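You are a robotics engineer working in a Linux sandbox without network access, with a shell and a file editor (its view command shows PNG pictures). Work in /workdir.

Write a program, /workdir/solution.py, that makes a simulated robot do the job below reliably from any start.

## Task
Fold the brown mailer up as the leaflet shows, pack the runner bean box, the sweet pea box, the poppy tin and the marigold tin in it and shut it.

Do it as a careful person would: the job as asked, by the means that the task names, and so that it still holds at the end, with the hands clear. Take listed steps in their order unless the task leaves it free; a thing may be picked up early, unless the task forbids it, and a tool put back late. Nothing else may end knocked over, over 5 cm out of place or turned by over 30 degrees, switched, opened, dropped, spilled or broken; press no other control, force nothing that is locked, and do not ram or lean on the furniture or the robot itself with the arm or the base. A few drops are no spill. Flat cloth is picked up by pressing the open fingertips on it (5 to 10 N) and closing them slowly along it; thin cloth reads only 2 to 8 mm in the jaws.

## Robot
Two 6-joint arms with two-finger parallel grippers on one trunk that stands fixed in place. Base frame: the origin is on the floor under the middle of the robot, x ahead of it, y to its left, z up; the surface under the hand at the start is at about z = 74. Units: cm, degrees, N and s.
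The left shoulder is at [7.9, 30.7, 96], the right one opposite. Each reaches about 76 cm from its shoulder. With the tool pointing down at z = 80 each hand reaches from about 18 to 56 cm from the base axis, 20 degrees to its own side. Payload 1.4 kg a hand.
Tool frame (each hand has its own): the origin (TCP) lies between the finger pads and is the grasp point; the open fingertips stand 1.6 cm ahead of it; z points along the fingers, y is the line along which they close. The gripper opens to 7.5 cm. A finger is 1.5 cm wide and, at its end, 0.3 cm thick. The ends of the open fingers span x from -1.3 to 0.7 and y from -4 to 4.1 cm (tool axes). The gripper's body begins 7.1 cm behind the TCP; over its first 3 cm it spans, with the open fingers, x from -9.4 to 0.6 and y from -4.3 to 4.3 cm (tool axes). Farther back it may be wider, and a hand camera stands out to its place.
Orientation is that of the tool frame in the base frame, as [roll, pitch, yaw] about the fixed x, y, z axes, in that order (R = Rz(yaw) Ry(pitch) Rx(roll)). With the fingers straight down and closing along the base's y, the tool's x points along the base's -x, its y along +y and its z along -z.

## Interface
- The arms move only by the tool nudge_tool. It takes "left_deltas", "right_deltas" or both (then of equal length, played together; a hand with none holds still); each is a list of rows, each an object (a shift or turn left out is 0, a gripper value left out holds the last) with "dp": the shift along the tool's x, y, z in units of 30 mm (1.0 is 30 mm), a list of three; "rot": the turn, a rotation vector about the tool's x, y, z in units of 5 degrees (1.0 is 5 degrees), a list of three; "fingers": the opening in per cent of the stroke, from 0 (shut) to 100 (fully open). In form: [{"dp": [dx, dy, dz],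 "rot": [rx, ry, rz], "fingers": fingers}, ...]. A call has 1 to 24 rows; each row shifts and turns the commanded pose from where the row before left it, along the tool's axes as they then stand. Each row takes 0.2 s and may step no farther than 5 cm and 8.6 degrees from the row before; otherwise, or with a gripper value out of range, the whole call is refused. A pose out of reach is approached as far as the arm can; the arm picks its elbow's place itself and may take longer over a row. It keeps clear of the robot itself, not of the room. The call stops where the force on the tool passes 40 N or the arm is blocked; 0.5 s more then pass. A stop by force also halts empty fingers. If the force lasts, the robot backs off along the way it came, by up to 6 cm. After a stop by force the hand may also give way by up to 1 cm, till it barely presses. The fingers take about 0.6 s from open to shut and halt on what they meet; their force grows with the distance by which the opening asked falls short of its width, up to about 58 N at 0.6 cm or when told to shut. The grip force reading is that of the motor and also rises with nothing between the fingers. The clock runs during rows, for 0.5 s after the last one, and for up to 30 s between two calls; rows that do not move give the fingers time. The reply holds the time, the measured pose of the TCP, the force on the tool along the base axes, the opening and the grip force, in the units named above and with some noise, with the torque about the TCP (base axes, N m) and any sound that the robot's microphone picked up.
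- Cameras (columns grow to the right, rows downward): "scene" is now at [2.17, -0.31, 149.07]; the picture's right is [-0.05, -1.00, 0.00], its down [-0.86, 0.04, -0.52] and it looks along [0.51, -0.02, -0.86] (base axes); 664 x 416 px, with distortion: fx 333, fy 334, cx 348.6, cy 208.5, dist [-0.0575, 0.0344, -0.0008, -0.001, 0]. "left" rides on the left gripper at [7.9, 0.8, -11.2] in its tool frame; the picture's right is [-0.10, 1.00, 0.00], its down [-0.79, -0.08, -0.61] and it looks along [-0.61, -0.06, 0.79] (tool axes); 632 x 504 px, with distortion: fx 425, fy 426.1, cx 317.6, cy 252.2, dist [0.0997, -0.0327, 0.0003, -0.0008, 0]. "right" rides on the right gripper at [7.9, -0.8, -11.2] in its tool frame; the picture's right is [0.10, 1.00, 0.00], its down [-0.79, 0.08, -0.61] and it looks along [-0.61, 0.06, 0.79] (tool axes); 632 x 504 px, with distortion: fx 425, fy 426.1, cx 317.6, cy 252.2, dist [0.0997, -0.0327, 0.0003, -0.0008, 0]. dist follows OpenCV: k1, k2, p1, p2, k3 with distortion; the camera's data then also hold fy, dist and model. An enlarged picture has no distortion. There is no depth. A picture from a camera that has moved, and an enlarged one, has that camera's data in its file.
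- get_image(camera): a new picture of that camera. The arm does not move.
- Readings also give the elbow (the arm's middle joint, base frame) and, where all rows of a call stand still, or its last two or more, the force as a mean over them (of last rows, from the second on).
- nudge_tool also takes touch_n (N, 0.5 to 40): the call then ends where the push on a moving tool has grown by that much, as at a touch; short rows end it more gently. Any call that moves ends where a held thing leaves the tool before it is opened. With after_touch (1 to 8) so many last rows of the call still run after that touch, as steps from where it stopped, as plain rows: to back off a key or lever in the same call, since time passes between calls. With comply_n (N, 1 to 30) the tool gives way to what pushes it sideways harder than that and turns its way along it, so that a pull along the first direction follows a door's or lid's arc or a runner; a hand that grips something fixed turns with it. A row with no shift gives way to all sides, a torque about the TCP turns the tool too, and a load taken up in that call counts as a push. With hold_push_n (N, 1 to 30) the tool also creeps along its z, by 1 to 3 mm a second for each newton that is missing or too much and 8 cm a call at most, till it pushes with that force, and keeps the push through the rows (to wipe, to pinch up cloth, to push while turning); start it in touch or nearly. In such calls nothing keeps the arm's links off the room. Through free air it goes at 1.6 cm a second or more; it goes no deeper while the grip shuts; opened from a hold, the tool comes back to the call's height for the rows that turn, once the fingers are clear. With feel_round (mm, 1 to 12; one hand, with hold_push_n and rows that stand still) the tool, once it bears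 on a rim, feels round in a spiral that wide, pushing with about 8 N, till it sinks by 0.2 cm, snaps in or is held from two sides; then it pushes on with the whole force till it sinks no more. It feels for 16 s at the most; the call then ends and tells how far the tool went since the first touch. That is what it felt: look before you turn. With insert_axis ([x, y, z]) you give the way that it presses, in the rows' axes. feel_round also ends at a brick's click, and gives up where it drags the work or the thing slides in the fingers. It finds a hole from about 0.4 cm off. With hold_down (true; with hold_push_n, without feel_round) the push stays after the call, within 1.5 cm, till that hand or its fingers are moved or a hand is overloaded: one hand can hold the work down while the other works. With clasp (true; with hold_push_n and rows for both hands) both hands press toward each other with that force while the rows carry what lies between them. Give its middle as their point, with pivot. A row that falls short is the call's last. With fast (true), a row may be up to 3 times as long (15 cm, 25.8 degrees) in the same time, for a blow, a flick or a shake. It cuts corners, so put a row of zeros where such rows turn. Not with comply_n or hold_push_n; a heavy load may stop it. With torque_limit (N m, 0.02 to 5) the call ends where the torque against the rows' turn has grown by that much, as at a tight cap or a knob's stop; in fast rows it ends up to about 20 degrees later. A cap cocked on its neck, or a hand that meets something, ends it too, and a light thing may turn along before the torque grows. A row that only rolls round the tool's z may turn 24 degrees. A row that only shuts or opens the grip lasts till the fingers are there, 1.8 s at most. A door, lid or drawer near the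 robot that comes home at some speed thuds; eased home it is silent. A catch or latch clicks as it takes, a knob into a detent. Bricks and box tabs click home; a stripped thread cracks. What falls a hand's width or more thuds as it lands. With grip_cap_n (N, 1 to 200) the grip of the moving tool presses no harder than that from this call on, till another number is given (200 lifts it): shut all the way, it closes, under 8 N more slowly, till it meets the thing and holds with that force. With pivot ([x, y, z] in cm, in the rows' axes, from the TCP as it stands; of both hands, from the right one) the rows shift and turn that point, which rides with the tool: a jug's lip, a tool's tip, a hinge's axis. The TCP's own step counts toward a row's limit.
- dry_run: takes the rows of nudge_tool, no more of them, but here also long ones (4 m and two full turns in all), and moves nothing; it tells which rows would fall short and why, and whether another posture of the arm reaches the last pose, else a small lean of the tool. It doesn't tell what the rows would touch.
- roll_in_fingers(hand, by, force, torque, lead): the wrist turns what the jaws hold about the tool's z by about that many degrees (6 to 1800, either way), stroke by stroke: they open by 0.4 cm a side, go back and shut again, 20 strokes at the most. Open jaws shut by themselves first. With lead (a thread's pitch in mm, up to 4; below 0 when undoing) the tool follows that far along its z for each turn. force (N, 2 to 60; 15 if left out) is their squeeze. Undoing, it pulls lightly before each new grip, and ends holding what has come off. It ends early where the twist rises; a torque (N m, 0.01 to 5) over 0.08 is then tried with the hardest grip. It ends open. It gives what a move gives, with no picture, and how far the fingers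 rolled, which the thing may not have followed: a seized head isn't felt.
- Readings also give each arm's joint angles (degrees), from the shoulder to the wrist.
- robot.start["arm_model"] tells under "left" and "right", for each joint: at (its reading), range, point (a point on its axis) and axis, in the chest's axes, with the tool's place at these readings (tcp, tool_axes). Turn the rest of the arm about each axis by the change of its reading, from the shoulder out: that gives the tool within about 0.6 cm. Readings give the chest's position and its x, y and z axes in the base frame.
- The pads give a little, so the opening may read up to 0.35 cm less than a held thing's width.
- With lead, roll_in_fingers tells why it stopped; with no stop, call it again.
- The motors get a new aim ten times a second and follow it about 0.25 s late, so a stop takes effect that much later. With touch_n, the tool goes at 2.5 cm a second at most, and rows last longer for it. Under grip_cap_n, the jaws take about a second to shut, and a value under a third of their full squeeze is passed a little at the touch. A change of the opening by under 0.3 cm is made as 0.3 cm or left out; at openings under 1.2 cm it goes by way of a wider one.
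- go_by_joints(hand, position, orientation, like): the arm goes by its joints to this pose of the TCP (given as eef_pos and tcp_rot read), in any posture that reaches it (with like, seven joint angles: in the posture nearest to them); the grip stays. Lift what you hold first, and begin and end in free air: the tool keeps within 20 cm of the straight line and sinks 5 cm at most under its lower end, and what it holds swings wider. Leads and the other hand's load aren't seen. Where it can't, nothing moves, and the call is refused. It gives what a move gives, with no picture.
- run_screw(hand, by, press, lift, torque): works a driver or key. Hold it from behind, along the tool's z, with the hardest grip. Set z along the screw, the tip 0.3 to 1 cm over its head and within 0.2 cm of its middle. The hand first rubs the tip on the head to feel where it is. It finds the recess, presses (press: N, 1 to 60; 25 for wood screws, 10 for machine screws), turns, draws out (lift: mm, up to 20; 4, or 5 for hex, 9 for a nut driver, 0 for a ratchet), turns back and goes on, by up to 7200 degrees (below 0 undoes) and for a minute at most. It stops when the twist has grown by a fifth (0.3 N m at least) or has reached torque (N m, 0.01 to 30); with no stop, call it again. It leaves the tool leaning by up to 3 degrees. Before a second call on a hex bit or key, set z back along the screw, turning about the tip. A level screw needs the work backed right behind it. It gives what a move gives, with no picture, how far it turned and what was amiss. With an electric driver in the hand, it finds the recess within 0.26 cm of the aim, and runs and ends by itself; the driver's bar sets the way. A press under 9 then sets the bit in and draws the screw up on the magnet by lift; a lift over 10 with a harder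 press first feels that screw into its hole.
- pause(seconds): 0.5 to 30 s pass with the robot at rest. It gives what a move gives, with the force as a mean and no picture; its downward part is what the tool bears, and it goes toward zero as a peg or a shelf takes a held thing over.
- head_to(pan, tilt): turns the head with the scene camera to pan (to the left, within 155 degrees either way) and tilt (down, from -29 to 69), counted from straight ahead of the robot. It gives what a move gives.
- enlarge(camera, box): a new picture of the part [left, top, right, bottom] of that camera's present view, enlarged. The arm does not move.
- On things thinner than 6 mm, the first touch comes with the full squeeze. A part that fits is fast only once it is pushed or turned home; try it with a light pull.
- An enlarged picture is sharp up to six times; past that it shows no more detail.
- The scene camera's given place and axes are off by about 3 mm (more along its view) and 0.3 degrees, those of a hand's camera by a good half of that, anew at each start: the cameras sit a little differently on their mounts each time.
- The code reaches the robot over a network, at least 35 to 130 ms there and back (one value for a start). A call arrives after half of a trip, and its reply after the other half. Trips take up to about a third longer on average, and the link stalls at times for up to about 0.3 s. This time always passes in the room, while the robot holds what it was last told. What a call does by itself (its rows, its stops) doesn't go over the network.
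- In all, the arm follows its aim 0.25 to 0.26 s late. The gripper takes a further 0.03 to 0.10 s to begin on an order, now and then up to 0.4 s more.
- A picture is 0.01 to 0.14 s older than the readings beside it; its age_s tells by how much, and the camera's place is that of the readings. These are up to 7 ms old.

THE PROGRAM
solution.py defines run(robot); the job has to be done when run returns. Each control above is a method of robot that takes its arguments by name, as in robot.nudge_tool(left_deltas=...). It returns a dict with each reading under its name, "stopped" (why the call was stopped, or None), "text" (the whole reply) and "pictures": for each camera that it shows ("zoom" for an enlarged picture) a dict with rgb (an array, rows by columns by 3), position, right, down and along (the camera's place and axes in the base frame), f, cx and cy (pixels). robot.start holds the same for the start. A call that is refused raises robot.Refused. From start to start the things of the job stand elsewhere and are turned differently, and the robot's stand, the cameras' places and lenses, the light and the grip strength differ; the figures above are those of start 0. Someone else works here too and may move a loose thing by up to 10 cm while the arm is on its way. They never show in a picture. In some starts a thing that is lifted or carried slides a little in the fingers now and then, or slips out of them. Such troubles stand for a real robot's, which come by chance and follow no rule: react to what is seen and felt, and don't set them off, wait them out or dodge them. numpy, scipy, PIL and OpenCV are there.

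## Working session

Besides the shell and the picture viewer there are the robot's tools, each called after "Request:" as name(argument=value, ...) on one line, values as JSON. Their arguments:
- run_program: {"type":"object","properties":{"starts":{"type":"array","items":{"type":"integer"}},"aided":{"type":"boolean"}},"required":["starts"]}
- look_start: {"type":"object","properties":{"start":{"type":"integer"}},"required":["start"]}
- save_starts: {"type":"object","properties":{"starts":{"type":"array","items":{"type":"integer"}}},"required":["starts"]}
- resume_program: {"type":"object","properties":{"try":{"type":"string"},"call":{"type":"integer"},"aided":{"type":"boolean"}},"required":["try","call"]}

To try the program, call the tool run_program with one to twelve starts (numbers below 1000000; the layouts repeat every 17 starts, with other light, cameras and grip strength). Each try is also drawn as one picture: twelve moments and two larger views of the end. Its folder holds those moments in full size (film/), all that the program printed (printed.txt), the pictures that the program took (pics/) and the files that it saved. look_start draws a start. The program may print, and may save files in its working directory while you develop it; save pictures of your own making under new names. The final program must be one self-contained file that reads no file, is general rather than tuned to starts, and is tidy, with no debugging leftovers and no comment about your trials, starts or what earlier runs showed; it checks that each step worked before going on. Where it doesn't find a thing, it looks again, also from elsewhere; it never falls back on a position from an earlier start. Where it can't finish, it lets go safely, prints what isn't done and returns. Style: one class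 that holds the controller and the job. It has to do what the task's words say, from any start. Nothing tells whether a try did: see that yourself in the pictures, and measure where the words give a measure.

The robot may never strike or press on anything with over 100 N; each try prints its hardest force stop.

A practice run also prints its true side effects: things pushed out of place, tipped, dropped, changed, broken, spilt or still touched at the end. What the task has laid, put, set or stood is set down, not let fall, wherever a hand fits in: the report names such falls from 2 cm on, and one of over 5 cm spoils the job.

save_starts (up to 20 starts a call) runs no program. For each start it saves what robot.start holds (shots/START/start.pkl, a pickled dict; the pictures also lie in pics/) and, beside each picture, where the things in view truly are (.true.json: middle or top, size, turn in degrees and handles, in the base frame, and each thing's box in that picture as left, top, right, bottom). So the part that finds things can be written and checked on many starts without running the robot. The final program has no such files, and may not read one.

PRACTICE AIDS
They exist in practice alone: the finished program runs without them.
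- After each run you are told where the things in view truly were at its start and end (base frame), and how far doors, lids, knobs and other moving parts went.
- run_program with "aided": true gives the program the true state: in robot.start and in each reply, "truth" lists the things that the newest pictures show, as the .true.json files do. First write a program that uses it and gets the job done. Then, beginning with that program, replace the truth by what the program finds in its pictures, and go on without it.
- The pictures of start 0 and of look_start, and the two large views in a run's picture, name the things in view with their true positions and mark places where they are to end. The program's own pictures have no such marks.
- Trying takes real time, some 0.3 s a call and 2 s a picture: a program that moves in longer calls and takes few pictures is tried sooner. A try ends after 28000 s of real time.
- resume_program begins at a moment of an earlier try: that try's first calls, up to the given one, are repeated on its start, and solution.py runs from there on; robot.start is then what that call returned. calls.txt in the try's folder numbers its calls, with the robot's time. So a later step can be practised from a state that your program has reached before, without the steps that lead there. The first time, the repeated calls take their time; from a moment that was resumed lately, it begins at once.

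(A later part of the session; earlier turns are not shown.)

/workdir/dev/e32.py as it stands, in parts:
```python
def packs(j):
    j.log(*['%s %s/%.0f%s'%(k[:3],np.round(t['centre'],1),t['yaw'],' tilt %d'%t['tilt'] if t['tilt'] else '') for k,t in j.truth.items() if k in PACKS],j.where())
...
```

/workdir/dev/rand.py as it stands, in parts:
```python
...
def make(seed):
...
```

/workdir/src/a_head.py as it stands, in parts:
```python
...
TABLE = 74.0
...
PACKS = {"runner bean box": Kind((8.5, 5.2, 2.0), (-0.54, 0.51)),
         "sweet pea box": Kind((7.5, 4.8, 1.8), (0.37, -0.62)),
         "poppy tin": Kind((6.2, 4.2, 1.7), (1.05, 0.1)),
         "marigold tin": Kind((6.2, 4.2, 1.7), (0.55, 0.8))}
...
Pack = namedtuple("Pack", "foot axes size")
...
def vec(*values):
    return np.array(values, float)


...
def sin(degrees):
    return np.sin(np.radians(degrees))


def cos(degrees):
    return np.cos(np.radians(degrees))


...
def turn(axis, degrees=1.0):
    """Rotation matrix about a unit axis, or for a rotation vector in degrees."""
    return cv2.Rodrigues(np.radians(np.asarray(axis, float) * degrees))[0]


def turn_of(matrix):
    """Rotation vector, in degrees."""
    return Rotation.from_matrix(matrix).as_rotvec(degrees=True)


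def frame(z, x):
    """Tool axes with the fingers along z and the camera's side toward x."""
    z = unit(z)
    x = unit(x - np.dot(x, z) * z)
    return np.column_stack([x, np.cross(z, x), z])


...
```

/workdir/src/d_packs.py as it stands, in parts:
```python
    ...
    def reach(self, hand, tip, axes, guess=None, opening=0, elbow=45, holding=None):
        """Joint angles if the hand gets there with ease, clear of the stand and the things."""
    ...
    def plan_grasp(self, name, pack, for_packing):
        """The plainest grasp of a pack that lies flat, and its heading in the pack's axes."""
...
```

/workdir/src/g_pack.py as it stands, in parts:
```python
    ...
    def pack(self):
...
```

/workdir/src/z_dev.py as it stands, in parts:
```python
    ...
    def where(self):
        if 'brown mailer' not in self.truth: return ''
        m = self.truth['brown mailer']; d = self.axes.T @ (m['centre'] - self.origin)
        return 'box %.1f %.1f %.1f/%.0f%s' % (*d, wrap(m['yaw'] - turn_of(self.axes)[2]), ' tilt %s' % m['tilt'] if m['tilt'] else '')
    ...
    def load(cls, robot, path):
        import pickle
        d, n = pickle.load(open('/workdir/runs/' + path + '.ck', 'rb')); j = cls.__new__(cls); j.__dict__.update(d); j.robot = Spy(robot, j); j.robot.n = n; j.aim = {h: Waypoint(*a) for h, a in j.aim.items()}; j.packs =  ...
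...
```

```bash
cd /workdir; cat src/g_pack.py src/h_lid.py src/i_job.py src/z_dev.py
```

```text
    # ----- Packing -----

    def stack_height(self, u):
        """How high a pack comes to lie at this place in the mailer."""
        return max([CARD] + [top for middle, top in self.packed.values() if abs(middle - u) < 4.4])

    def put_in(self, name):
        """Carry a pack from the table over the mailer's rim, and set it down on the lower of two stacks."""
        grasp, heading = self.plan_grasp(name, self.packs[name], True)
        hand = grasp.hand
        if self.take(name, grasp, heading):
            u, axes = min((3.3 * SIDE[hand], -3.3 * SIDE[hand]), key=self.stack_height), self.axes @ turn(Z, 90)
            point = Waypoint(self.at(u, 0.3, self.stack_height(u)) + axes @ grasp.tip, axes @ grasp.axes)
            beside = self.at(18 * SIDE[hand], -1, 3.5)
            over = np.r_[point.tip[:2], TABLE + 8]
            del self.packs[name]
            self.move({hand: [(self.aim[hand].tip + 3.2 * Z, None)]}, step=1.5, carrying=True)
            self.set_down(grasp, self.way_to(hand, beside, point.axes) + [
                (np.r_[beside[:2], over[2]], None), (over, None), (point.tip + 1.5 * Z, None), point])
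            self.move({hand: [(np.r_[self.aim[hand].tip[:2], over[2]], None)]}, step=1.5)
        self.move({hand: [(None, None, 7.5)] * 2}, grip_cap_n=200)
        self.draw_back(hand, 6)

    def place_inside(self, name):
        """Where along the mailer a pack shows through the opening; None if it is not in there."""
        picture = self.scene([self.at(0, 0, 3)], 12)
        opening = np.dstack(np.meshgrid(np.arange(-9, 9, 0.25), np.arange(-5.3, 5.3, 0.25), 6))
        shown = sample(self.pack_mask(picture, name), project(picture, self.origin + opening @ self.axes.T)) > 0.5
        self.dev_inside(name, shown, opening)
        return opening[shown, 0].mean() if shown.sum() / 16 > 4 else None

    def pack(self):
        for name, kind in PACKS.items():
            for _ in range(6):
                self.clear_table()
                self.put_in(name)
                self.look()
                if (u := self.place_inside(name)) is not None:
                    self.packed[name] = u, self.stack_height(u) + kind.size[2]
                    self.packs.pop(name, None)
                    break
            else:
                raise Unfinished(f"the {name} would not go in")

    # ----- Shutting -----

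    def square_up(self):
        """Bring the locked mailer back: turn and centre it between the hands, or else shove it in or out."""
        place, askew = self.facing_place(), wrap(-90 - turn_of(self.axes)[2])
        clasp = abs(askew) > 6 or abs(place[1] - self.origin[1]) > 1.5
        wall = np.sign(self.origin[0] - place[0])

        def approach(side):
            if clasp:
                return [Waypoint(self.at(side * u, 0, 3), self.tool(-52 * side, 12, (side, 0)), 7.5,
                                 -push * side * self.axes[:, 0]) for u, push in ((14.3, 0), (10.8, 0), (10.8, 6))]
            return [Waypoint(self.at(side * u, wall * v, 3), self.tool(-60 * side, -7 * wall, (side * (wall < 0), -1)), 0)
                    for u, v in ((16, 9.5), (8, 9.5), (8, 6.6))]

        self.go({hand: self.way_to(hand, *approach(side)[0][:3]) for hand, side in SIDE.items()})
        self.go({hand: approach(side)[1:] for hand, side in SIDE.items()}, step=1)
        self.st("clasped", *HANDS)
        self.axes = self.axes @ turn(Z, np.clip(askew, -25, 25))
        self.origin = np.where((not clasp, clasp, False), place, self.origin)
        self.go({hand: approach(side)[::-1] for hand, side in SIDE.items()}, step=1, swing=3)
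        self.st("left", *HANDS)

    def astride(self, hand, panel, u, v, angles, lean, opening, back=0.0):
        """A waypoint with a finger on each face of a panel, the hand leaning out to its own side."""
        rotation, _ = folded({**self.angles, **angles})[panel]
        inward = Y if panel == "front" else -Y
        axes = self.axes @ rotation @ turn(Z, SIDE[hand] * lean * inward[1]) @ frame(inward, SIDE[hand] * X)
        point = self.on(panel, SIDE[hand] * u, v, angles, axes, opening, off=0)
        return point._replace(tip=point.tip - back * axes[:, 2])

    def grip_card(self, hand, point, approach):
        """Come up to a panel from the given side and grip it."""
        self.go({hand: self.way_to(hand, point.tip + approach, point.axes, point.opening) + [point]})
        self.go({hand: [(None, None, 0)]})
        self.st("gripped %.2f" % self.gap(hand), hand)
        if not 0.1 < self.gap(hand) < 0.5:
            raise Interrupted("the card is not between the fingers")

    def hold_front(self, hand):
        """Grip the front wall above the packs, and press the mailer on the table by it."""
        self.grip_card(hand, self.astride(hand, "front", 4.7, -9.7, {}, 55, 3), 5 * Z)
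        self.go({hand: [self.aim[hand]._replace(push=-9 * Z)]})

    def leave_front(self, hand):
        tip, axes = self.aim[hand][:2]
        self.go({hand: [(tip, axes, 0)] * 2 + [(tip, axes, 2.5)] * 3 + [(tip + 5 * Z, axes)]})

    def crease_wing(self, hand):
        """Bend a wing in as far as the fingers have room, then pinch it flat on the lid so that it stays square."""
        name = hand + " wing"

        def wing(angle, opening=0, back=0.0):
            return self.astride(hand, name, 11.7, 17.5, {name: angle}, 60, opening, back)

        def lid(u, opening, behind, push=0.0):
            point = self.astride(hand, "lid", u, 17, {}, 63, opening)
            ahead = self.axes @ folded(self.angles)["lid"][0][:, 2]
            return point._replace(tip=point.tip + (opening / 2 - behind) * ahead,
                                  push=-push * SIDE[hand] * self.axes[:, 0])

        self.face_robot()
        first = self.angles[name]
        self.hold_front(OTHER[hand])
        if first < 55:
            self.grip_card(hand, wing(first, 5), -5 * wing(first).axes[:, 2])
            self.angles[name] = 62
            self.go({hand: [wing(angle) for angle in range(10, 116, 15) if angle > first]}, swing=7.6)
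            self.st("twisted", *HANDS)
            self.robot.pause(seconds=12)
            self.go({hand: [wing(angle) for angle in (105, 90, 75, 61)]}, swing=7.6)
            self.go({hand: [wing(61, 3), wing(61, 3, 5), lid(14.5, 4.4, 1.5)]})
        else:
            self.go({hand: self.way_to(hand, *lid(14.5, 4.4, 1.5)[:3])})
        self.st("wing free", hand)
        self.angles[name] = 96
        self.go({hand: [lid(*stage) for stage in ((11, 4.4, 1.5, 1), (8.4, 4.4, 1.5, 4), (7.5, 3.7, 0.8, 4),
                                                  (5.8, 2.8, 0.6, 2), (5.6, 1.1, 0.35), (5.6, 1.1, 0.35))]}, step=0.8)
        self.st("wing pinched %.2f" % self.gap(hand), *HANDS)
        self.robot.pause(seconds=14)
        self.go({hand: [lid(u, 3.4, 0.8) for u in (5.6, 9, 13)]}, step=1.5)
        self.leave_front(OTHER[hand])

    def crease_flap(self):
        """Bend the tuck flap in, but only so far that it will spring out against the front wall."""
        def flap(lid, angle, opening=0, back=0.0):
            return self.astride("right", "flap", 4, 24.3, {"lid": lid, "flap": angle}, 45, opening, back)

        self.face_robot()
        angle = self.angles["flap"]
        first = flap(self.angles["lid"], angle, 5)
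        self.hold_front("left")
        self.grip_card("right", first, -5 * first.axes[:, 2])
        self.angles["flap"] = 48
        self.go({"right": [flap(-a / 8, a) for a in range(15, 91, 15) if a > angle]}, swing=6)
        self.st("twisted", *HANDS)
        self.robot.pause(seconds=14)
        self.go({"right": [flap(-4, 75), flap(0, 55), flap(0, 52, 3), flap(0, 52, 3, 8)]}, swing=6)
        self.leave_front("left")

    def tuck(self):
        """One hand stands behind the back wall; the other swings the lid down by its flap.

        While the front finger bends the flap in past the rim, the rear one keeps the lid from rising.
        """
        def flap(lid, angle, opening=6.0, press=0.0, off=0.25):
            point = self.on("flap", 1.3, 25.8, {"lid": lid, "flap": angle}, self.tool(18, 27, (-1, 0)),
                            opening, press, off=off)
            return self.by_pad(point, -self.axes[:, 1])

        def top(lid, press, opening=7):
            point = self.on("lid", 1, 19.3, {"lid": lid}, self.tool(18, 8, (-1, 0)), opening, press, off=0.3)
            return self.by_pad(point, self.axes[:, 1])

        def stop(push=0.0, u=0.9, v=6.7):
            return Waypoint(self.at(u, v, 3.5), self.tool(-58, -7), 0, -push * self.axes[:, 1])

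        self.face_robot()
        start, bent = self.angles["lid"], self.angles["flap"]
        self.go({"right": self.way_to("right", stop(u=16, v=7).tip + 5 * Z, stop().axes, 0)
                 + [stop(u=11, v=7.9), stop(v=7.9), stop()],
                 "left": self.way_to("left", *flap(start, bent, off=4)[:3]) + [flap(start, bent, off=1)]})
        self.st("ready", *HANDS)
        self.angles.update(lid=91, flap=88)
        for lid, angle, opening, press, push in ((10, 62, 6, 2, 0), (30, 72, 6, 2.5, 0), (44, 80, 5.8, 3.5, 0),
                                                 (50, 90, 4.3, 5, 2)):
            if lid > start - 8:
                self.go({"left": [flap(lid, angle, opening, press)], "right": [stop(push)]}, step=1.2)
                self.st("lid %d %d" % (lid, angle), *HANDS)
        press = 6.0
        for lid in (54, 55, 56, 60, 65, 69):
            self.go({"left": [flap(lid, 112, 4.1, press)], "right": [stop(4)]}, step=1.2)
            self.st("lid %d %.1f lag %.1f" % (lid, press, self.lag("left") @ self.axes[:, 1]), "left")
            press = np.clip(press + 1.1 * (0.4 - self.lag("left") @ self.axes[:, 1]), 3, 8.5)
        self.go({"left": [top(72, 4, 4.2), top(74, 4)], "right": [stop(2), stop()]}, step=1)
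        self.st("taken", *HANDS)
        self.go({"left": [top(90, force) for force in (4, 8, 14, 18)]}, step=1)
        self.st("pressed", "left")
        self.robot.pause(seconds=6)
        self.go({"left": [top(90, 0), top(50, 0), (self.at(0, -4, 23), None)],
                 "right": [stop(v=7.9), stop(u=11, v=7.9)]}, step=1.5)

    # ----- The job -----

    def repeat(self, action, done, *outcomes, tries=4):
        """Act and look until the mailer is as wanted. Outcomes are what a failed try may leave."""
        for _ in range(tries):
            if done():
                return
            try:
                action()
            except Interrupted as trouble:
                print(f"Looking again: {trouble}.")
                self.log("INTERRUPTED", trouble)
                self.let_go()
            self.look(*outcomes)
        if not done():
            raise Unfinished("the card does not stay as it should")

    def prepare(self):
        """Find the table and the blank, and calibrate both arms on the blank."""
        self.move({hand: [(None, None, 0)] for hand in HANDS})
        self.park()
        for pan, tilt in ((0, 62), (12, 58), (-12, 58), (0, 67)):
            self.robot.head_to(pan=pan, tilt=tilt)
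            try:
                self.survey()
                self.find_blank()
                break
            except Unfinished as trouble:
                print(f"Looking again: {trouble}.")
        else:
            raise Unfinished("the flat mailer was not found")
        for hand in HANDS:
            self.calibrate(hand)

    def face_robot(self):
        if len(self.locked) == 2:
            self.repeat(self.square_up, lambda: self.is_facing(1.3), tries=6)
        elif not self.is_facing(2):
            self.repeat(self.carry, self.is_facing, tries=6)

    def do_walls(self):
        self.place_blank()
        self.repeat(self.raise_walls, lambda: min(self.angles["front"], self.angles["back"]) > 72,
                    dict(front=84, back=14, floor=12), dict(front=20, back=6, floor=6), dict(front=84, back=40))
        self.repeat(self.carry, self.is_facing, tries=6)

    def do_ears(self):
        for hand in HANDS[::-1]:
            self.face_robot()
            self.repeat(lambda: self.fold_ears(hand), lambda: not self.ears_out(hand), dict(front=78, back=66))

    def do_side(self, hand):
        def parts(*angles):
            return {f"{hand} {part}": angle for part, angle in zip(LOCKED_SIDE, angles)}

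        def act():
            if self.angles[hand + " outer"] < 15 and self.ears_out(hand):
                self.fold_ears(hand)
            else:
                self.lock_side(hand)

        self.face_robot()
        self.clicks = 0
        self.repeat(act, lambda: self.clicks >= 2 and self.angles[hand + " outer"] > 80,
                    parts(0, 2, 14), parts(48, 15, 25), parts(50, 45, 60), tries=5)
        self.angles.update(locked_side(hand))
        self.seen = self.state()
        self.locked.append(hand)
        self.press_side(hand)

    def do_creases(self):
        for hand in HANDS:
            self.repeat(lambda: self.crease_wing(hand), lambda: self.angles[hand + " wing"] > 85, {hand + " wing": 62})
        self.repeat(self.crease_flap, lambda: self.angles["flap"] > 28)

    def do_lid(self):
        self.repeat(self.tuck, lambda: self.angles["lid"] > 86,
                    dict(lid=24, flap=58), dict(lid=44, flap=50), dict(lid=55, flap=35))

    def steps(self):
        return {"finding the mailer": self.prepare,
                "laying the seed packs aside": self.clear_table,
                "raising the front and back walls": self.do_walls,
                "folding the ears in": self.do_ears,
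                "locking the right side": lambda: self.do_side("right"),
                "locking the left side": lambda: self.do_side("left"),
                "packing the seeds": self.pack,
                "bending the wings and the flap in": self.do_creases,
                "shutting the lid": self.do_lid}

    def work(self):
        steps = self.steps()
        for k, step in enumerate(steps.values()):
            try:
                step()
            except (Unfinished, self.robot.Refused) as trouble:
                print(f"Stopped, as {trouble}. Not done: {'; '.join(list(steps)[k:])}.")
                self.let_go()
                self.park()
                return
        print("The mailer is folded, packed and shut.")
    # ----- development only -----
    calls = 0
    clicks = 0
    astray = False
    shots = 0
    truth = None
    def log(self, *a):
        with open('log.txt', 'a') as f: print('[%.0f/%d]' % (self.reply['time'], getattr(self.robot, 'n', 0)), *a, file=f)
    def dev_set(self, **k): self.__dict__.update(k)
    def dev_route(self, hand, spread, best, least, ends):
        if least > 3: self.log('route', hand, round(spread), len(best), round(least, 1), np.round(ends, 1))
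    def dev_inside(self, name, shown, opening):
        t = (self.truth or {}).get(name)
        self.log('in', name, 'area %.1f u %.1f' % (shown.sum() / 16, opening[shown, 0].sum() / max(shown.sum(), 1)), *(['true', (self.axes.T @ (t['centre'] - self.origin)).round(1), t['yaw'], t['tilt']] if t else []))
    def dev_look(self, picture, guesses, loose, found, misfit):
        import pickle
        ab = lambda k: ''.join(w[0] for w in k.split()) if ' ' in k else k
        self.shots += 1; d = dict(pic=picture, guesses=[tuple(g) for g in guesses], found=tuple(found), top=self.top, leaflet=self.leaflet, locked=list(self.locked)); err = ''
        if 'brown mailer' in (self.truth or {}):
            m = self.truth['brown mailer']; n = self.robot.n; A = self.truth_angles(n); d.update(truth=m, angles=A)
            e = found.axes.T @ (found.origin - m['centre'])
            err = '| err %.1f %.1f/%.0f ' % (*e[:2], wrap(turn_of(found.axes)[2] - m['yaw'])) + ' '.join('%s:%.0f' % (ab(k), a) for k, a in A.items() if abs(a - found.angles[k]) > 5) + (' tilt %s' % m['tilt'] if m['tilt'] else '')
        pickle.dump(d, open('view%02d.pkl' % self.shots, 'wb'))
        skip = [h + ' ' + p for h in self.locked for p in LOCKED_SIDE]
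        self.log('LOOK%d' % self.shots, '%.1f %.1f/%.0f' % (*found.origin[:2], turn_of(found.axes)[2]), ' '.join('%s:%.0f' % (ab(k), a) for k, a in found.angles.items() if abs(a) > 5 and k not in skip), 'mis %.3f' % misfit, err)
    def trace(self, deltas):
        self.note(self.reply)
        extra=[l[:110] for l in self.reply['text'].split('\n') if not l.startswith(('time','left_','right_','chest','head','left joints','right joints')) and 'as much as was asked' not in l and 'stops so far' not in l and 'heard: click' not in l]
        if extra: self.log('!!', extra); open('stops.txt','a').write('call %d\n%s\n%s\n' % (self.robot.n, self.reply['text'], {h: (a.tip, a.axes[:,2], a.push) for h, a in self.aim.items()}))
    def note(self, r):
        if self.truth is None: self.truth = {}
        for t in r.get('truth', []): self.truth[t['name'].replace('brown mailer ', '')] = dict(t, when=self.robot.n)
    def true_angles(self):
        return {''.join(w[0] for w in k.split()): round(t['now']) for k, t in self.truth.items() if 'now' in t and abs(t['now']) > 1.5 and t['when'] >= self.robot.n - 1 and not (k.split()[0] in self.locked and 'wing' not in k) and not (self.locked and k in ('front wall', 'back wall'))}
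    def show(self, tag, *hands):
        m = self.truth.get('brown mailer', {})
        self.log(tag, *['%s uvw %s lag %s' % (h[0], (self.axes.T @ (self.tip(h)[0] - self.origin)).round(1), (self.axes.T @ self.lag(h)).round(1)) for h in hands], str(self.true_angles()).replace("'", ''), self.where())
    def st(self, tag, *hands):
        self.log(tag,str(self.true_angles()).replace("'",'').replace(': ',':').replace(', ',' '),*['%s(%.1f %.1f %.1f) F(%.0f %.0f %.0f)'%(h[0],*(self.axes.T@(self.tip(h)[0]-self.origin)),*(self.axes.T@self.reply[h+'_ft_force'])) for h in hands],self.where())
    def sl(self, tag, h):
        A=self.truth_angles(); self.log(tag,'gap %.2f grip %.0f'%(self.gap(h),self.reply[h+'_gripper_force']),'o%.1f t%.1f i%.1f f%.0f b%.0f'%tuple(A.get(k,-1) for k in (h+' outer',h+' top',h+' inner','front','back')),'(%.1f %.1f %.1f) Fz %.0f'%(*(self.axes.T@(self.tip(h)[0]-self.origin)),self.reply[h+'_ft_force'][2]),'CLICK'*self.clicks)
    def sync(self):
        m=self.truth['brown mailer']; self.origin=vec(*m['centre'][:2],TABLE); self.axes=turn(Z,m['yaw']); self.angles=self.truth_angles()
    def truth_angles(self, since=0):
        N={'front wall':'front','back wall':'back','tuck flap':'flap'}
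        return {N.get(k,k).replace('lid wing','wing').replace('wall top','top').replace(' wall',''):t['now'] for k,t in self.truth.items() if 'now' in t and t['when'] >= since}
    def where(self):
        if 'brown mailer' not in self.truth: return ''
        m = self.truth['brown mailer']; d = self.axes.T @ (m['centre'] - self.origin)
        return 'box %.1f %.1f %.1f/%.0f%s' % (*d, wrap(m['yaw'] - turn_of(self.axes)[2]), ' tilt %s' % m['tilt'] if m['tilt'] else '')
    def snap(self, name, where=(0, 3, 3), r=16):
        if isinstance(where, str):
            p = self.hand_view(where)
        else:
            p = self.scene([self.at(*where)], r)
        self.shots += 1; cv2.imwrite('s%02d_%s.png' % (self.shots, name), p['rgb'][:, :, ::-1]); return p
    def save(self, name):
        import pickle, os
        d = {k: v for k, v in self.__dict__.items() if k != 'robot'}; d['aim'] = {h: tuple(a) for h, a in self.aim.items()}; d['packs'] = {k: tuple(p) for k, p in self.packs.items()}; d['seen'] = tuple(self.seen)
        pickle.dump((d, self.robot.n), open(name + '.ck', 'wb')); self.log('CHECKPOINT', name, os.path.basename(os.getcwd()), 'call', self.robot.n)
    @classmethod
    def load(cls, robot, path):
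        import pickle
        d, n = pickle.load(open('/workdir/runs/' + path + '.ck', 'rb')); j = cls.__new__(cls); j.__dict__.update(d); j.robot = Spy(robot, j); j.robot.n = n; j.aim = {h: Waypoint(*a) for h, a in j.aim.items()}; j.packs = {k: Pack(*p) for k, p in d.get('packs', {}).items()}; j.seen = State(*d['seen']) if 'seen' in d else None; return j
    @classmethod
    def fresh(cls, robot):
        j = cls(robot); j.robot = Spy(robot, j); j.note(robot.start); return j

class Spy:
    def __init__(s, r, j): s.r = r; s.n = 0; s.j = j; s.start = r.start; s.Refused = r.Refused
    def __getattr__(s, k):
        def f(**kw):
            out = getattr(s.r, k)(**kw); s.n += 1; s.j.note(out); return out
        return f
np.set_printoptions(precision=2, suppress=True, linewidth=220)
```

```bash
cd /workdir; cat dev/rand.py; (for s in 23 35 69 79 100; do OMP_NUM_THREADS=1 python3 dev/rand.py $s $((s+1)); done) > /tmp/r1.txt 2>&1 & (for s in 123 142 147 148 157; do OMP_NUM_THREADS=1 python3 dev/rand.py $s $((s+1)); done) > /tmp/r2.txt 2>&1; wait; cat /tmp/r1.txt /tmp/r2.txt
```

```text
"""kinematic trial of the planners on random layouts: rand.py first last"""
exec(open('/workdir/dev/sim.py').read())
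import time,inspect
rect=lambda a,b,c,d: np.array([(a,c),(b,c),(b,d),(a,d)],float)
class K(MailerJob):
    def log(s,*a): s.lines.append(' '.join(map(str,a)))
    def st(s,*a): pass
    sl=st
    def way_to(s,hand,tip,axes,opening=None): return [Waypoint(tip,axes,opening)]
    def park(s): pass
    def move(s,ways,**o):
        for h,w in ways.items():
            for p in w:
                p=Waypoint(*p); a=s.aim[h]; s.aim[h]=p=p._replace(tip=a.tip if p.tip is None else p.tip,axes=a.axes if p.axes is None else p.axes)
                if s.watch:
                    (tcp,ax),q=s.order_for(h,p.tip,p.axes,np.zeros(3),EASY_POSTURE); lo,hi=s.chain[h]['range'].T
                    c,r=s.arm_balls(h,q,0); dev=np.linalg.norm(turn_of(s.true_pose(h,q)[1].T@p.axes)); miss=np.linalg.norm(s.forward(h,q)[0]-tcp)
                    foot=s.leaflet[:,0].min(); y0,y1=s.leaf_y
                    board=np.hypot((foot-c[:,0])*cos(25)+(c[:,2]-TABLE)*sin(25),np.maximum(0,np.maximum(y0-c[:,1],c[:,1]-y1)))-r
                    packs=min([np.linalg.norm(np.maximum(np.abs((c-k.foot-k.size[2]/2*Z)@k.axes)-k.size/2,0),axis=1).__sub__(r).min() for k in s.packs.values()],default=9)
                    for k,v in dict(margin=min((q-lo).min(),(hi-q).min()),lean=-dev,miss=-miss,stand=(np.hypot(np.maximum(c[:,0]-STAND_FRONT,0),np.maximum(np.abs(c[:,2]-85)-5.5,0))-r).min(),board=board.min(),packs=packs).items():
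                        s.worst[s.watch,k]=min(v,s.worst.get((s.watch,k),99))
        return True
    def find_packs(s,names): return True
    def take(s,*a): return True
    def set_down(s,g,way): s.count['stage']+=1
    def draw_back(s,*a): pass
    def rake(s,name):
        MailerJob.rake(s,name); s.count['rake']+=1; p=s.packs[name]; sh=s.chain[HANDS[int(p.foot[1]<0)]]['point'][0]
        s.packs[name]=p._replace(foot=p.foot-7*unit((p.foot-sh)*(1,1,0)))
    def plan_slide(s,sh):
        s.last=MailerJob.plan_slide(s,sh); return s.last
    def find_blank(s):
        _,k,n,way=s.last; s.count['slide']+=1
        a,b=[way[-1][h] for h in HANDS]; f=lambda p:p.tip*(1,1,0)+TABLE*Z
        d,e=f(a)-f(b),n[0][0]-n[1][0]; s.axes=turn(Z,np.degrees(np.arctan2(d[1],d[0])-np.arctan2(e[1],e[0]))); s.origin=f(a)-s.axes@n[0][0]
    def lift_edge(s,hand,edge,angles,shove): s.move({hand:[edge(a) for a in (0,*angles)]})
    def tip(s,h,pose=None): return (vec(0,0,90),DOWN) if hasattr(s,'watch') else MailerJob.tip(s,h,pose)
    def look(s,*a): pass
def make(seed):
    r=np.random.default_rng(seed); j=K(Fake(start(0))); j.robot.pause=lambda **k:None; j.lines=[]; j.watch=None; j.worst={}; j.count=dict(stage=0,rake=0,slide=0)
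    x0=r.choice([13,18,18,23,23,28,28,33]); cy=r.choice([-8,-3,3,8,12]); j.top=rect(max(x0,18),x0+70,cy-60,cy+60); j.middle=cy/2
    lx=x0+r.choice([44,48,49,49,50]); ly=cy+np.clip(r.normal(2,8),-12,22); j.leaf_y=ly-21,ly+21
    j.leaflet=np.array([(lx,ly-21),(x0+67,(ly-21)*1.17),(x0+67,(ly+21)*1.17),(lx,ly+21)])
    while True:
        j.axes=turn(Z,r.uniform(-180,180)); j.origin=vec(x0+r.uniform(13,29),cy+r.uniform(-13,9),TABLE)-j.axes@HUB
        o=j.origin+OUTLINE@j.axes[:,:2].T
        if o[:,0].min()>x0-3 and depth_in(j.leaflet,o).max()<-.5: break
    card=KDTree(j.card_points())
    for k,(name,kind) in enumerate(PACKS.items()):
        while True:
            f=vec(x0+r.uniform(6,42),cy+(1 if k<2 else -1)*r.uniform(17,47),TABLE)
            if card.query(f)[0]>5 and all(np.linalg.norm(f-p.foot)>10.5 for p in j.packs.values()) and depth_in(j.leaflet,f)<-6 and np.hypot(f[0]-8,abs(f[1])-30)<68: break
        j.packs[name]=Pack(f,turn(Z,r.uniform(0,360)),vec(*kind.size))
    j.tag='%3d x0 %d cy %3d leaf %d hub %.0f,%.0f yaw %.0f'%(seed,x0,cy,lx,*(j.origin+j.axes@HUB)[:2],turn_of(j.axes)[2]); return j
def trial(seed):
    j=make(seed); t=time.time(); res='ok'
    try:
        j.clear_table(); j.watch='slide'; j.place_blank(); j.count['off']=round(j.out_of_place(j.origin,j.axes),1)
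        j.watch='walls'; j.raise_walls(); j.watch='carry'
        for n in range(7):
            if j.is_facing(): break
            j.carry()
        else: raise Unfinished('carry')
        j.count['carry']=n; j.watch=None; j.locked=list(HANDS); j.angles.update({**locked_side('left'),**locked_side('right')}); j.clear_table()
    except Unfinished as e: res='FAIL '+str(e)
    lim=dict(margin=2,lean=-12,miss=-.3,stand=.5,board=1,packs=.3)
    bad=' '.join('%s/%s %.1f'%(*k,v) for k,v in j.worst.items() if v<lim[k[1]])
    return j,'%s | %s | %s | %s'%(j.tag,res,' '.join('%s%s'%(k[:2],v) for k,v in j.count.items()),bad)
if __name__=='__main__' and len(sys.argv)>2:
    for seed in range(int(sys.argv[1]),int(sys.argv[2])): print(trial(seed)[1],flush=True)
 23 x0 13 cy   8 leaf 62 hub 36,14 yaw -139 | FAIL the marigold tin is out of reach | st3 ra0 sl0 | 
 35 x0 13 cy  -3 leaf 63 hub 41,2 yaw -17 | ok | st3 ra0 sl1 of0.0 ca2 | 
 69 x0 13 cy   3 leaf 62 hub 34,8 yaw 85 | FAIL the poppy tin is out of reach | st1 ra0 sl0 | 
 79 x0 13 cy  12 leaf 63 hub 34,13 yaw 44 | ok | st3 ra0 sl1 of0.0 ca2 | 
100 x0 28 cy  12 leaf 72 hub 49,21 yaw 98 | ok | st2 ra0 sl1 of0.8 ca2 | 
123 x0 13 cy   8 leaf 62 hub 30,13 yaw 152 | FAIL the poppy tin is out of reach | st3 ra0 sl0 | 
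142 x0 13 cy  -8 leaf 62 hub 30,-13 yaw -98 | ok | st3 ra0 sl1 of0.9 ca2 | 
147 x0 13 cy  12 leaf 62 hub 37,8 yaw -144 | ok | st4 ra0 sl1 of1.0 ca2 | 
148 x0 13 cy   8 leaf 62 hub 36,17 yaw 52 | ok | st3 ra0 sl2 of0.0 ca2 | 
157 x0 13 cy  -3 leaf 63 hub 31,4 yaw -110 | ok | st2 ra0 sl1 of0.9 ca2 | 
```

```bash
cd /workdir; cat > /tmp/q.py <<'E'
import sys; sys.argv=sys.argv[:1]
exec(open('/workdir/dev/rand.py').read())
for s in (23,69,123,100):
    j=make(s); print(s,[(n[:4],p.foot[:2].round(),round(turn_of(p.axes)[2])) for n,p in j.packs.items()])
import glob,json
rows=[]
for k in range(17):
    f=glob.glob('/workdir/shots/%d/pics/*scene*.true.json'%k)+glob.glob('/workdir/shots/%d/*scene*.true.json'%k)
    if not f: continue
    t=json.load(open(f[0])); t=t if isinstance(t,list) else t.get('things',t)
    print(k,[(x['name'][:4],np.round(x.get('centre',x.get('middle'))[:2]).tolist()) for x in t if x['name'] in PACKS])
E
OMP_NUM_THREADS=1 python3 /tmp/q.py
```

```text
23 [('runn', array([21., 39.]), 109), ('swee', array([33., 41.]), -114), ('popp', array([ 41., -31.]), 7), ('mari', array([ 19., -34.]), 91)]
69 [('runn', array([19., 40.]), -77), ('swee', array([44., 49.]), -100), ('popp', array([ 19., -42.]), -64), ('mari', array([ 44., -36.]), 25)]
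123 [('runn', array([51., 40.]), 88), ('swee', array([37., 42.]), 66), ('popp', array([ 20., -23.]), -98), ('mari', array([ 52., -28.]), -30)]
100 [('runn', array([46., 55.]), -72), ('swee', array([35., 54.]), 26), ('popp', array([ 53., -21.]), 82), ('mari', array([ 68., -15.]), -178)]
0 [('runn', [48.0, 15.0]), ('swee', [37.0, 35.0]), ('popp', [38.0, -38.0]), ('mari', [48.0, -46.0])]
1 [('runn', [58.0, 48.0]), ('swee', [44.0, 52.0]), ('popp', [46.0, -21.0]), ('mari', [64.0, -13.0])]
2 [('runn', [51.0, 32.0]), ('swee', [47.0, 10.0]), ('popp', [40.0, -43.0]), ('mari', [48.0, -28.0])]
3 [('runn', [44.0, 32.0]), ('swee', [24.0, 35.0]), ('popp', [36.0, -25.0]), ('mari', [29.0, -37.0])]
4 [('runn', [48.0, 46.0]), ('swee', [28.0, 48.0]), ('popp', [57.0, -28.0]), ('mari', [37.0, -20.0])]
5 [('runn', [50.0, 45.0]), ('swee', [34.0, 42.0]), ('popp', [52.0, -28.0]), ('mari', [51.0, -16.0])]
6 [('runn', [61.0, 25.0]), ('swee', [38.0, 27.0]), ('popp', [58.0, -40.0]), ('mari', [51.0, -29.0])]
7 [('runn', [41.0, 14.0]), ('swee', [44.0, 28.0]), ('popp', [39.0, -46.0]), ('mari', [35.0, -34.0])]
8 [('runn', [51.0, 18.0]), ('swee', [31.0, 38.0]), ('popp', [44.0, -44.0]), ('mari', [61.0, -44.0])]
9 [('runn', [33.0, 36.0]), ('swee', [49.0, 18.0]), ('popp', [40.0, -33.0]), ('mari', [40.0, -22.0])]
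10 [('runn', [41.0, 35.0]), ('swee', [55.0, 42.0]), ('popp', [34.0, -26.0]), ('mari', [55.0, -25.0])]
11 [('swee', [41.0, 11.0]), ('popp', [64.0, -48.0]), ('mari', [51.0, -40.0])]
12 [('runn', [60.0, 26.0]), ('swee', [40.0, 34.0]), ('popp', [44.0, -26.0]), ('mari', [58.0, -24.0])]
13 [('runn', [43.0, 44.0]), ('swee', [31.0, 42.0]), ('popp', [41.0, -24.0]), ('mari', [23.0, -31.0])]
14 [('runn', [59.0, 9.0]), ('swee', [47.0, 26.0]), ('popp', [44.0, -50.0]), ('mari', [37.0, -39.0])]
15 [('runn', [35.0, 54.0]), ('swee', [28.0, 44.0]), ('popp', [30.0, -24.0]), ('mari', [58.0, -15.0])]
16 [('runn', [64.0, 35.0]), ('swee', [45.0, 37.0]), ('popp', [54.0, -20.0]), ('mari', [32.0, -18.0])]
```

```bash
cd /workdir; cat > /tmp/q.py <<'E'
import sys; sys.argv=sys.argv[:1]
exec(open('/workdir/dev/rand.py').read())
j=make(23)
name='marigold tin'
for x,y in product((16.5,18,20),(-15,-23,-30,-36,-42)):
  out=[]
  for yaw in (0,45,90,135):
    j.packs[name]=pack=Pack(vec(x,y,TABLE),turn(Z,yaw),vec(6.2,4.2,1.7)); hand='right'
    ok=[]
    for ang in (180,135,225):
        away=turn(Z,ang)@X
        local = np.round(pack.axes.T @ away, 3)
        edge = np.sign(local) * (pack.size / 2) * np.where(np.abs(local) > 0.7, 1, -0.7)
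        edge = pack.foot + pack.axes @ edge + pack.size[2] * Z
        for lean, roll in product((30, 40, 50, 58), (1, -1)):
            axes = frame(sin(lean) * away - cos(lean) * Z, roll * np.cross(Z, away))
            tip = edge + axes[:, 2] + 0.4 * Z
            if j.reach(hand, tip + Z, axes, None, 0, 33, name) is not None: ok.append((ang,lean)); break
    out.append(('G' if j.plan_grasp(name,pack,False) else '-')+str(ok).replace(' ',''))
  print(x,y,*out,flush=True)
E
OMP_NUM_THREADS=1 timeout 550 python3 /tmp/q.py
```

```text
16.5 -15 -[] -[] -[] -[]
16.5 -23 -[] -[] -[] -[]
16.5 -30 -[] -[] -[] -[]
16.5 -36 -[] -[] -[] -[]
16.5 -42 -[] -[] -[] -[]
18 -15 -[] -[] -[] -[]
18 -23 -[] -[] -[] -[]
18 -30 -[] -[] -[] -[]
18 -36 -[] -[] -[] -[]
18 -42 -[] -[] -[] -[]
20 -15 G[(180,58)] G[] -[(180,30)] G[]
20 -23 G[(180,58)] G[] -[(180,30)] G[]
20 -30 G[(180,58)] G[] -[(180,30)] G[]
20 -36 G[(180,58)] G[] -[(180,30)] G[]
20 -42 G[(180,58)] G[] -[(180,30)] G[]
```

```bash
cd /workdir; grep -h " take " runs/08[6-9]*/log.txt runs/09*/log.txt | python3 -c "
import sys,re
n=0
for l in sys.stdin:
    m=re.search(r'\[\s*(-?[\d.]+)\s+(-?[\d.]+)\s*\] (-?\d+)$',l.strip())
    if m:
        n+=1
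        if abs(float(m[1]))+abs(float(m[2]))>1.2 or abs(int(m[3]))>6: print(l.strip())
print(n)
"; grep -E "not seen|lookout|rake" runs/08[6-9]*/log.txt | head -20; awk 'length>120{print FILENAME": "FNR": "length}' src/[a-i]_*.py
```

```text
[723/301] take runner bean box ('l', 0, 30, 0, 0.5) [-0.3 -1.1] 0
[614/243] take runner bean box ('l', 0, 30, 0, 0.5) [-1.2  5.5] 0
146
runs/089_start62/log.txt:[100/88] rake 50 1
runs/089_start65/log.txt:[109/84] not seen runner bean box 1
src/a_head.py: 258: 127
src/a_head.py: 327: 127
src/e_slide.py: 74: 126
src/f_fold.py: 78: 122
src/h_lid.py: 14: 122
```

```bash
cd /workdir; grep -h "calibration" runs/08*/log.txt | awk '{print $3,$4,$5,$6,$7,$8}' | sort | uniq -c | sort -k3,3n | awk '{print}' | python3 -c "
import sys,re
for l in sys.stdin:
    v=[float(x) for x in re.findall(r'-?\d+\.\d*',l)]
    n=int(l.split()[2])
    if n<8 or max(map(abs,v),default=0)>0.08: print(l.strip())
"; cat runs/089_start65/log.txt | head -20; grep -B3 -A6 "\[-1.2  5.5\]" runs/0*/log.txt | head -30
```

```text
1 left 5 [-0.02 0.01 0. ]
1 right 6 [ 0.01 -0. 0.
1 left 7 [ 0.01 -0.01 0.
[28/25] calibration left 8 [0.03 0.01 0.  ]
[53/44] calibration right 8 [-0.   -0.02  0.  ]
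[53/44] CHECKPOINT prep 089_start65 call 44
[53/53] stage marigold tin [ 36. -39.] [ 30. -55.]
[58/55] take marigold tin ('r', 180, 30, 0, 0.5) [0.1 0.1] 0
[64/57] gap 4.16 9.9 [-0.  -0.   0.1]
[71/60] set down True 4.16 [-0.   0.2  0.1]
[78/67] stage sweet pea box [47. 26.] [40. 39.]
[82/69] take sweet pea box ('l', 0, 30, 0, 0.5) [-0.1  0.4] 0
[88/71] gap 4.71 9.4 [ 0.1 -0.2  0. ]
[95/74] set down True 4.71 [-0.1 -0.  -0.1]
[102/81] stage runner bean box [59.  8.] [54. 41.]
[109/84] not seen runner bean box 1
[114/90] stage runner bean box [65. 16.] [54. 41.]
[120/92] take runner bean box ('l', 0, 30, 0, 0.5) [ 0.1 -0.2] 0
[125/94] gap 5.1 11.5 [ 0.1  0.  -0. ]
[128/95] !! ['stopped in row 3 (left hand): the held thing left the tool; the commanded pose is now the measured one']
[133/96] set down False 0.0 [-0.1 -0.2 -0.4]
[141/120] stage runner bean box [65. 16.] [54. 41.]
[148/122] take runner bean box ('l', 0, 30, 0, 0.5) [ 0.2 -0. ] 1
runs/089_start66/log.txt-[600/234] pressed gap 0.00 grip 35 o89.6 t83.3 i96.0 f89 b89 (-9.9 0.0 6.1) Fz -1 CLICKCLICK
runs/089_start66/log.txt-[605/237] LOOK9 40.4 4.1/-86 front:89 back:90 mis 0.000 | err 0.1 0.4/-0 
runs/089_start66/log.txt-[605/237] CHECKPOINT side2 089_start66 call 237
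runs/089_start66/log.txt:[614/243] take runner bean box ('l', 0, 30, 0, 0.5) [-1.2  5.5] 0
runs/089_start66/log.txt-[623/248] LOOK10 40.4 4.1/-86 front:89 back:90 mis 0.000 | err 0.1 0.4/-0 
runs/089_start66/log.txt-[623/249] in runner bean box 1.00 None true [-52.8  -3.7   0.7] -53.0 0
runs/089_start66/log.txt-[623/249] in runner bean box 1.00 None true [-52.8  -3.7   0.7] -53.0 0
runs/089_start66/log.txt-[632/255] take runner bean box ('l', 0, 30, 0, 0.5) [-0.1 -0.1] 1
runs/089_start66/log.txt-[638/257] gap 5.09 12.3 [ 0.1 -0.   0.2]
runs/089_start66/log.txt-[648/261] set down True 5.09 [-0.1 -0.   0.2]
```

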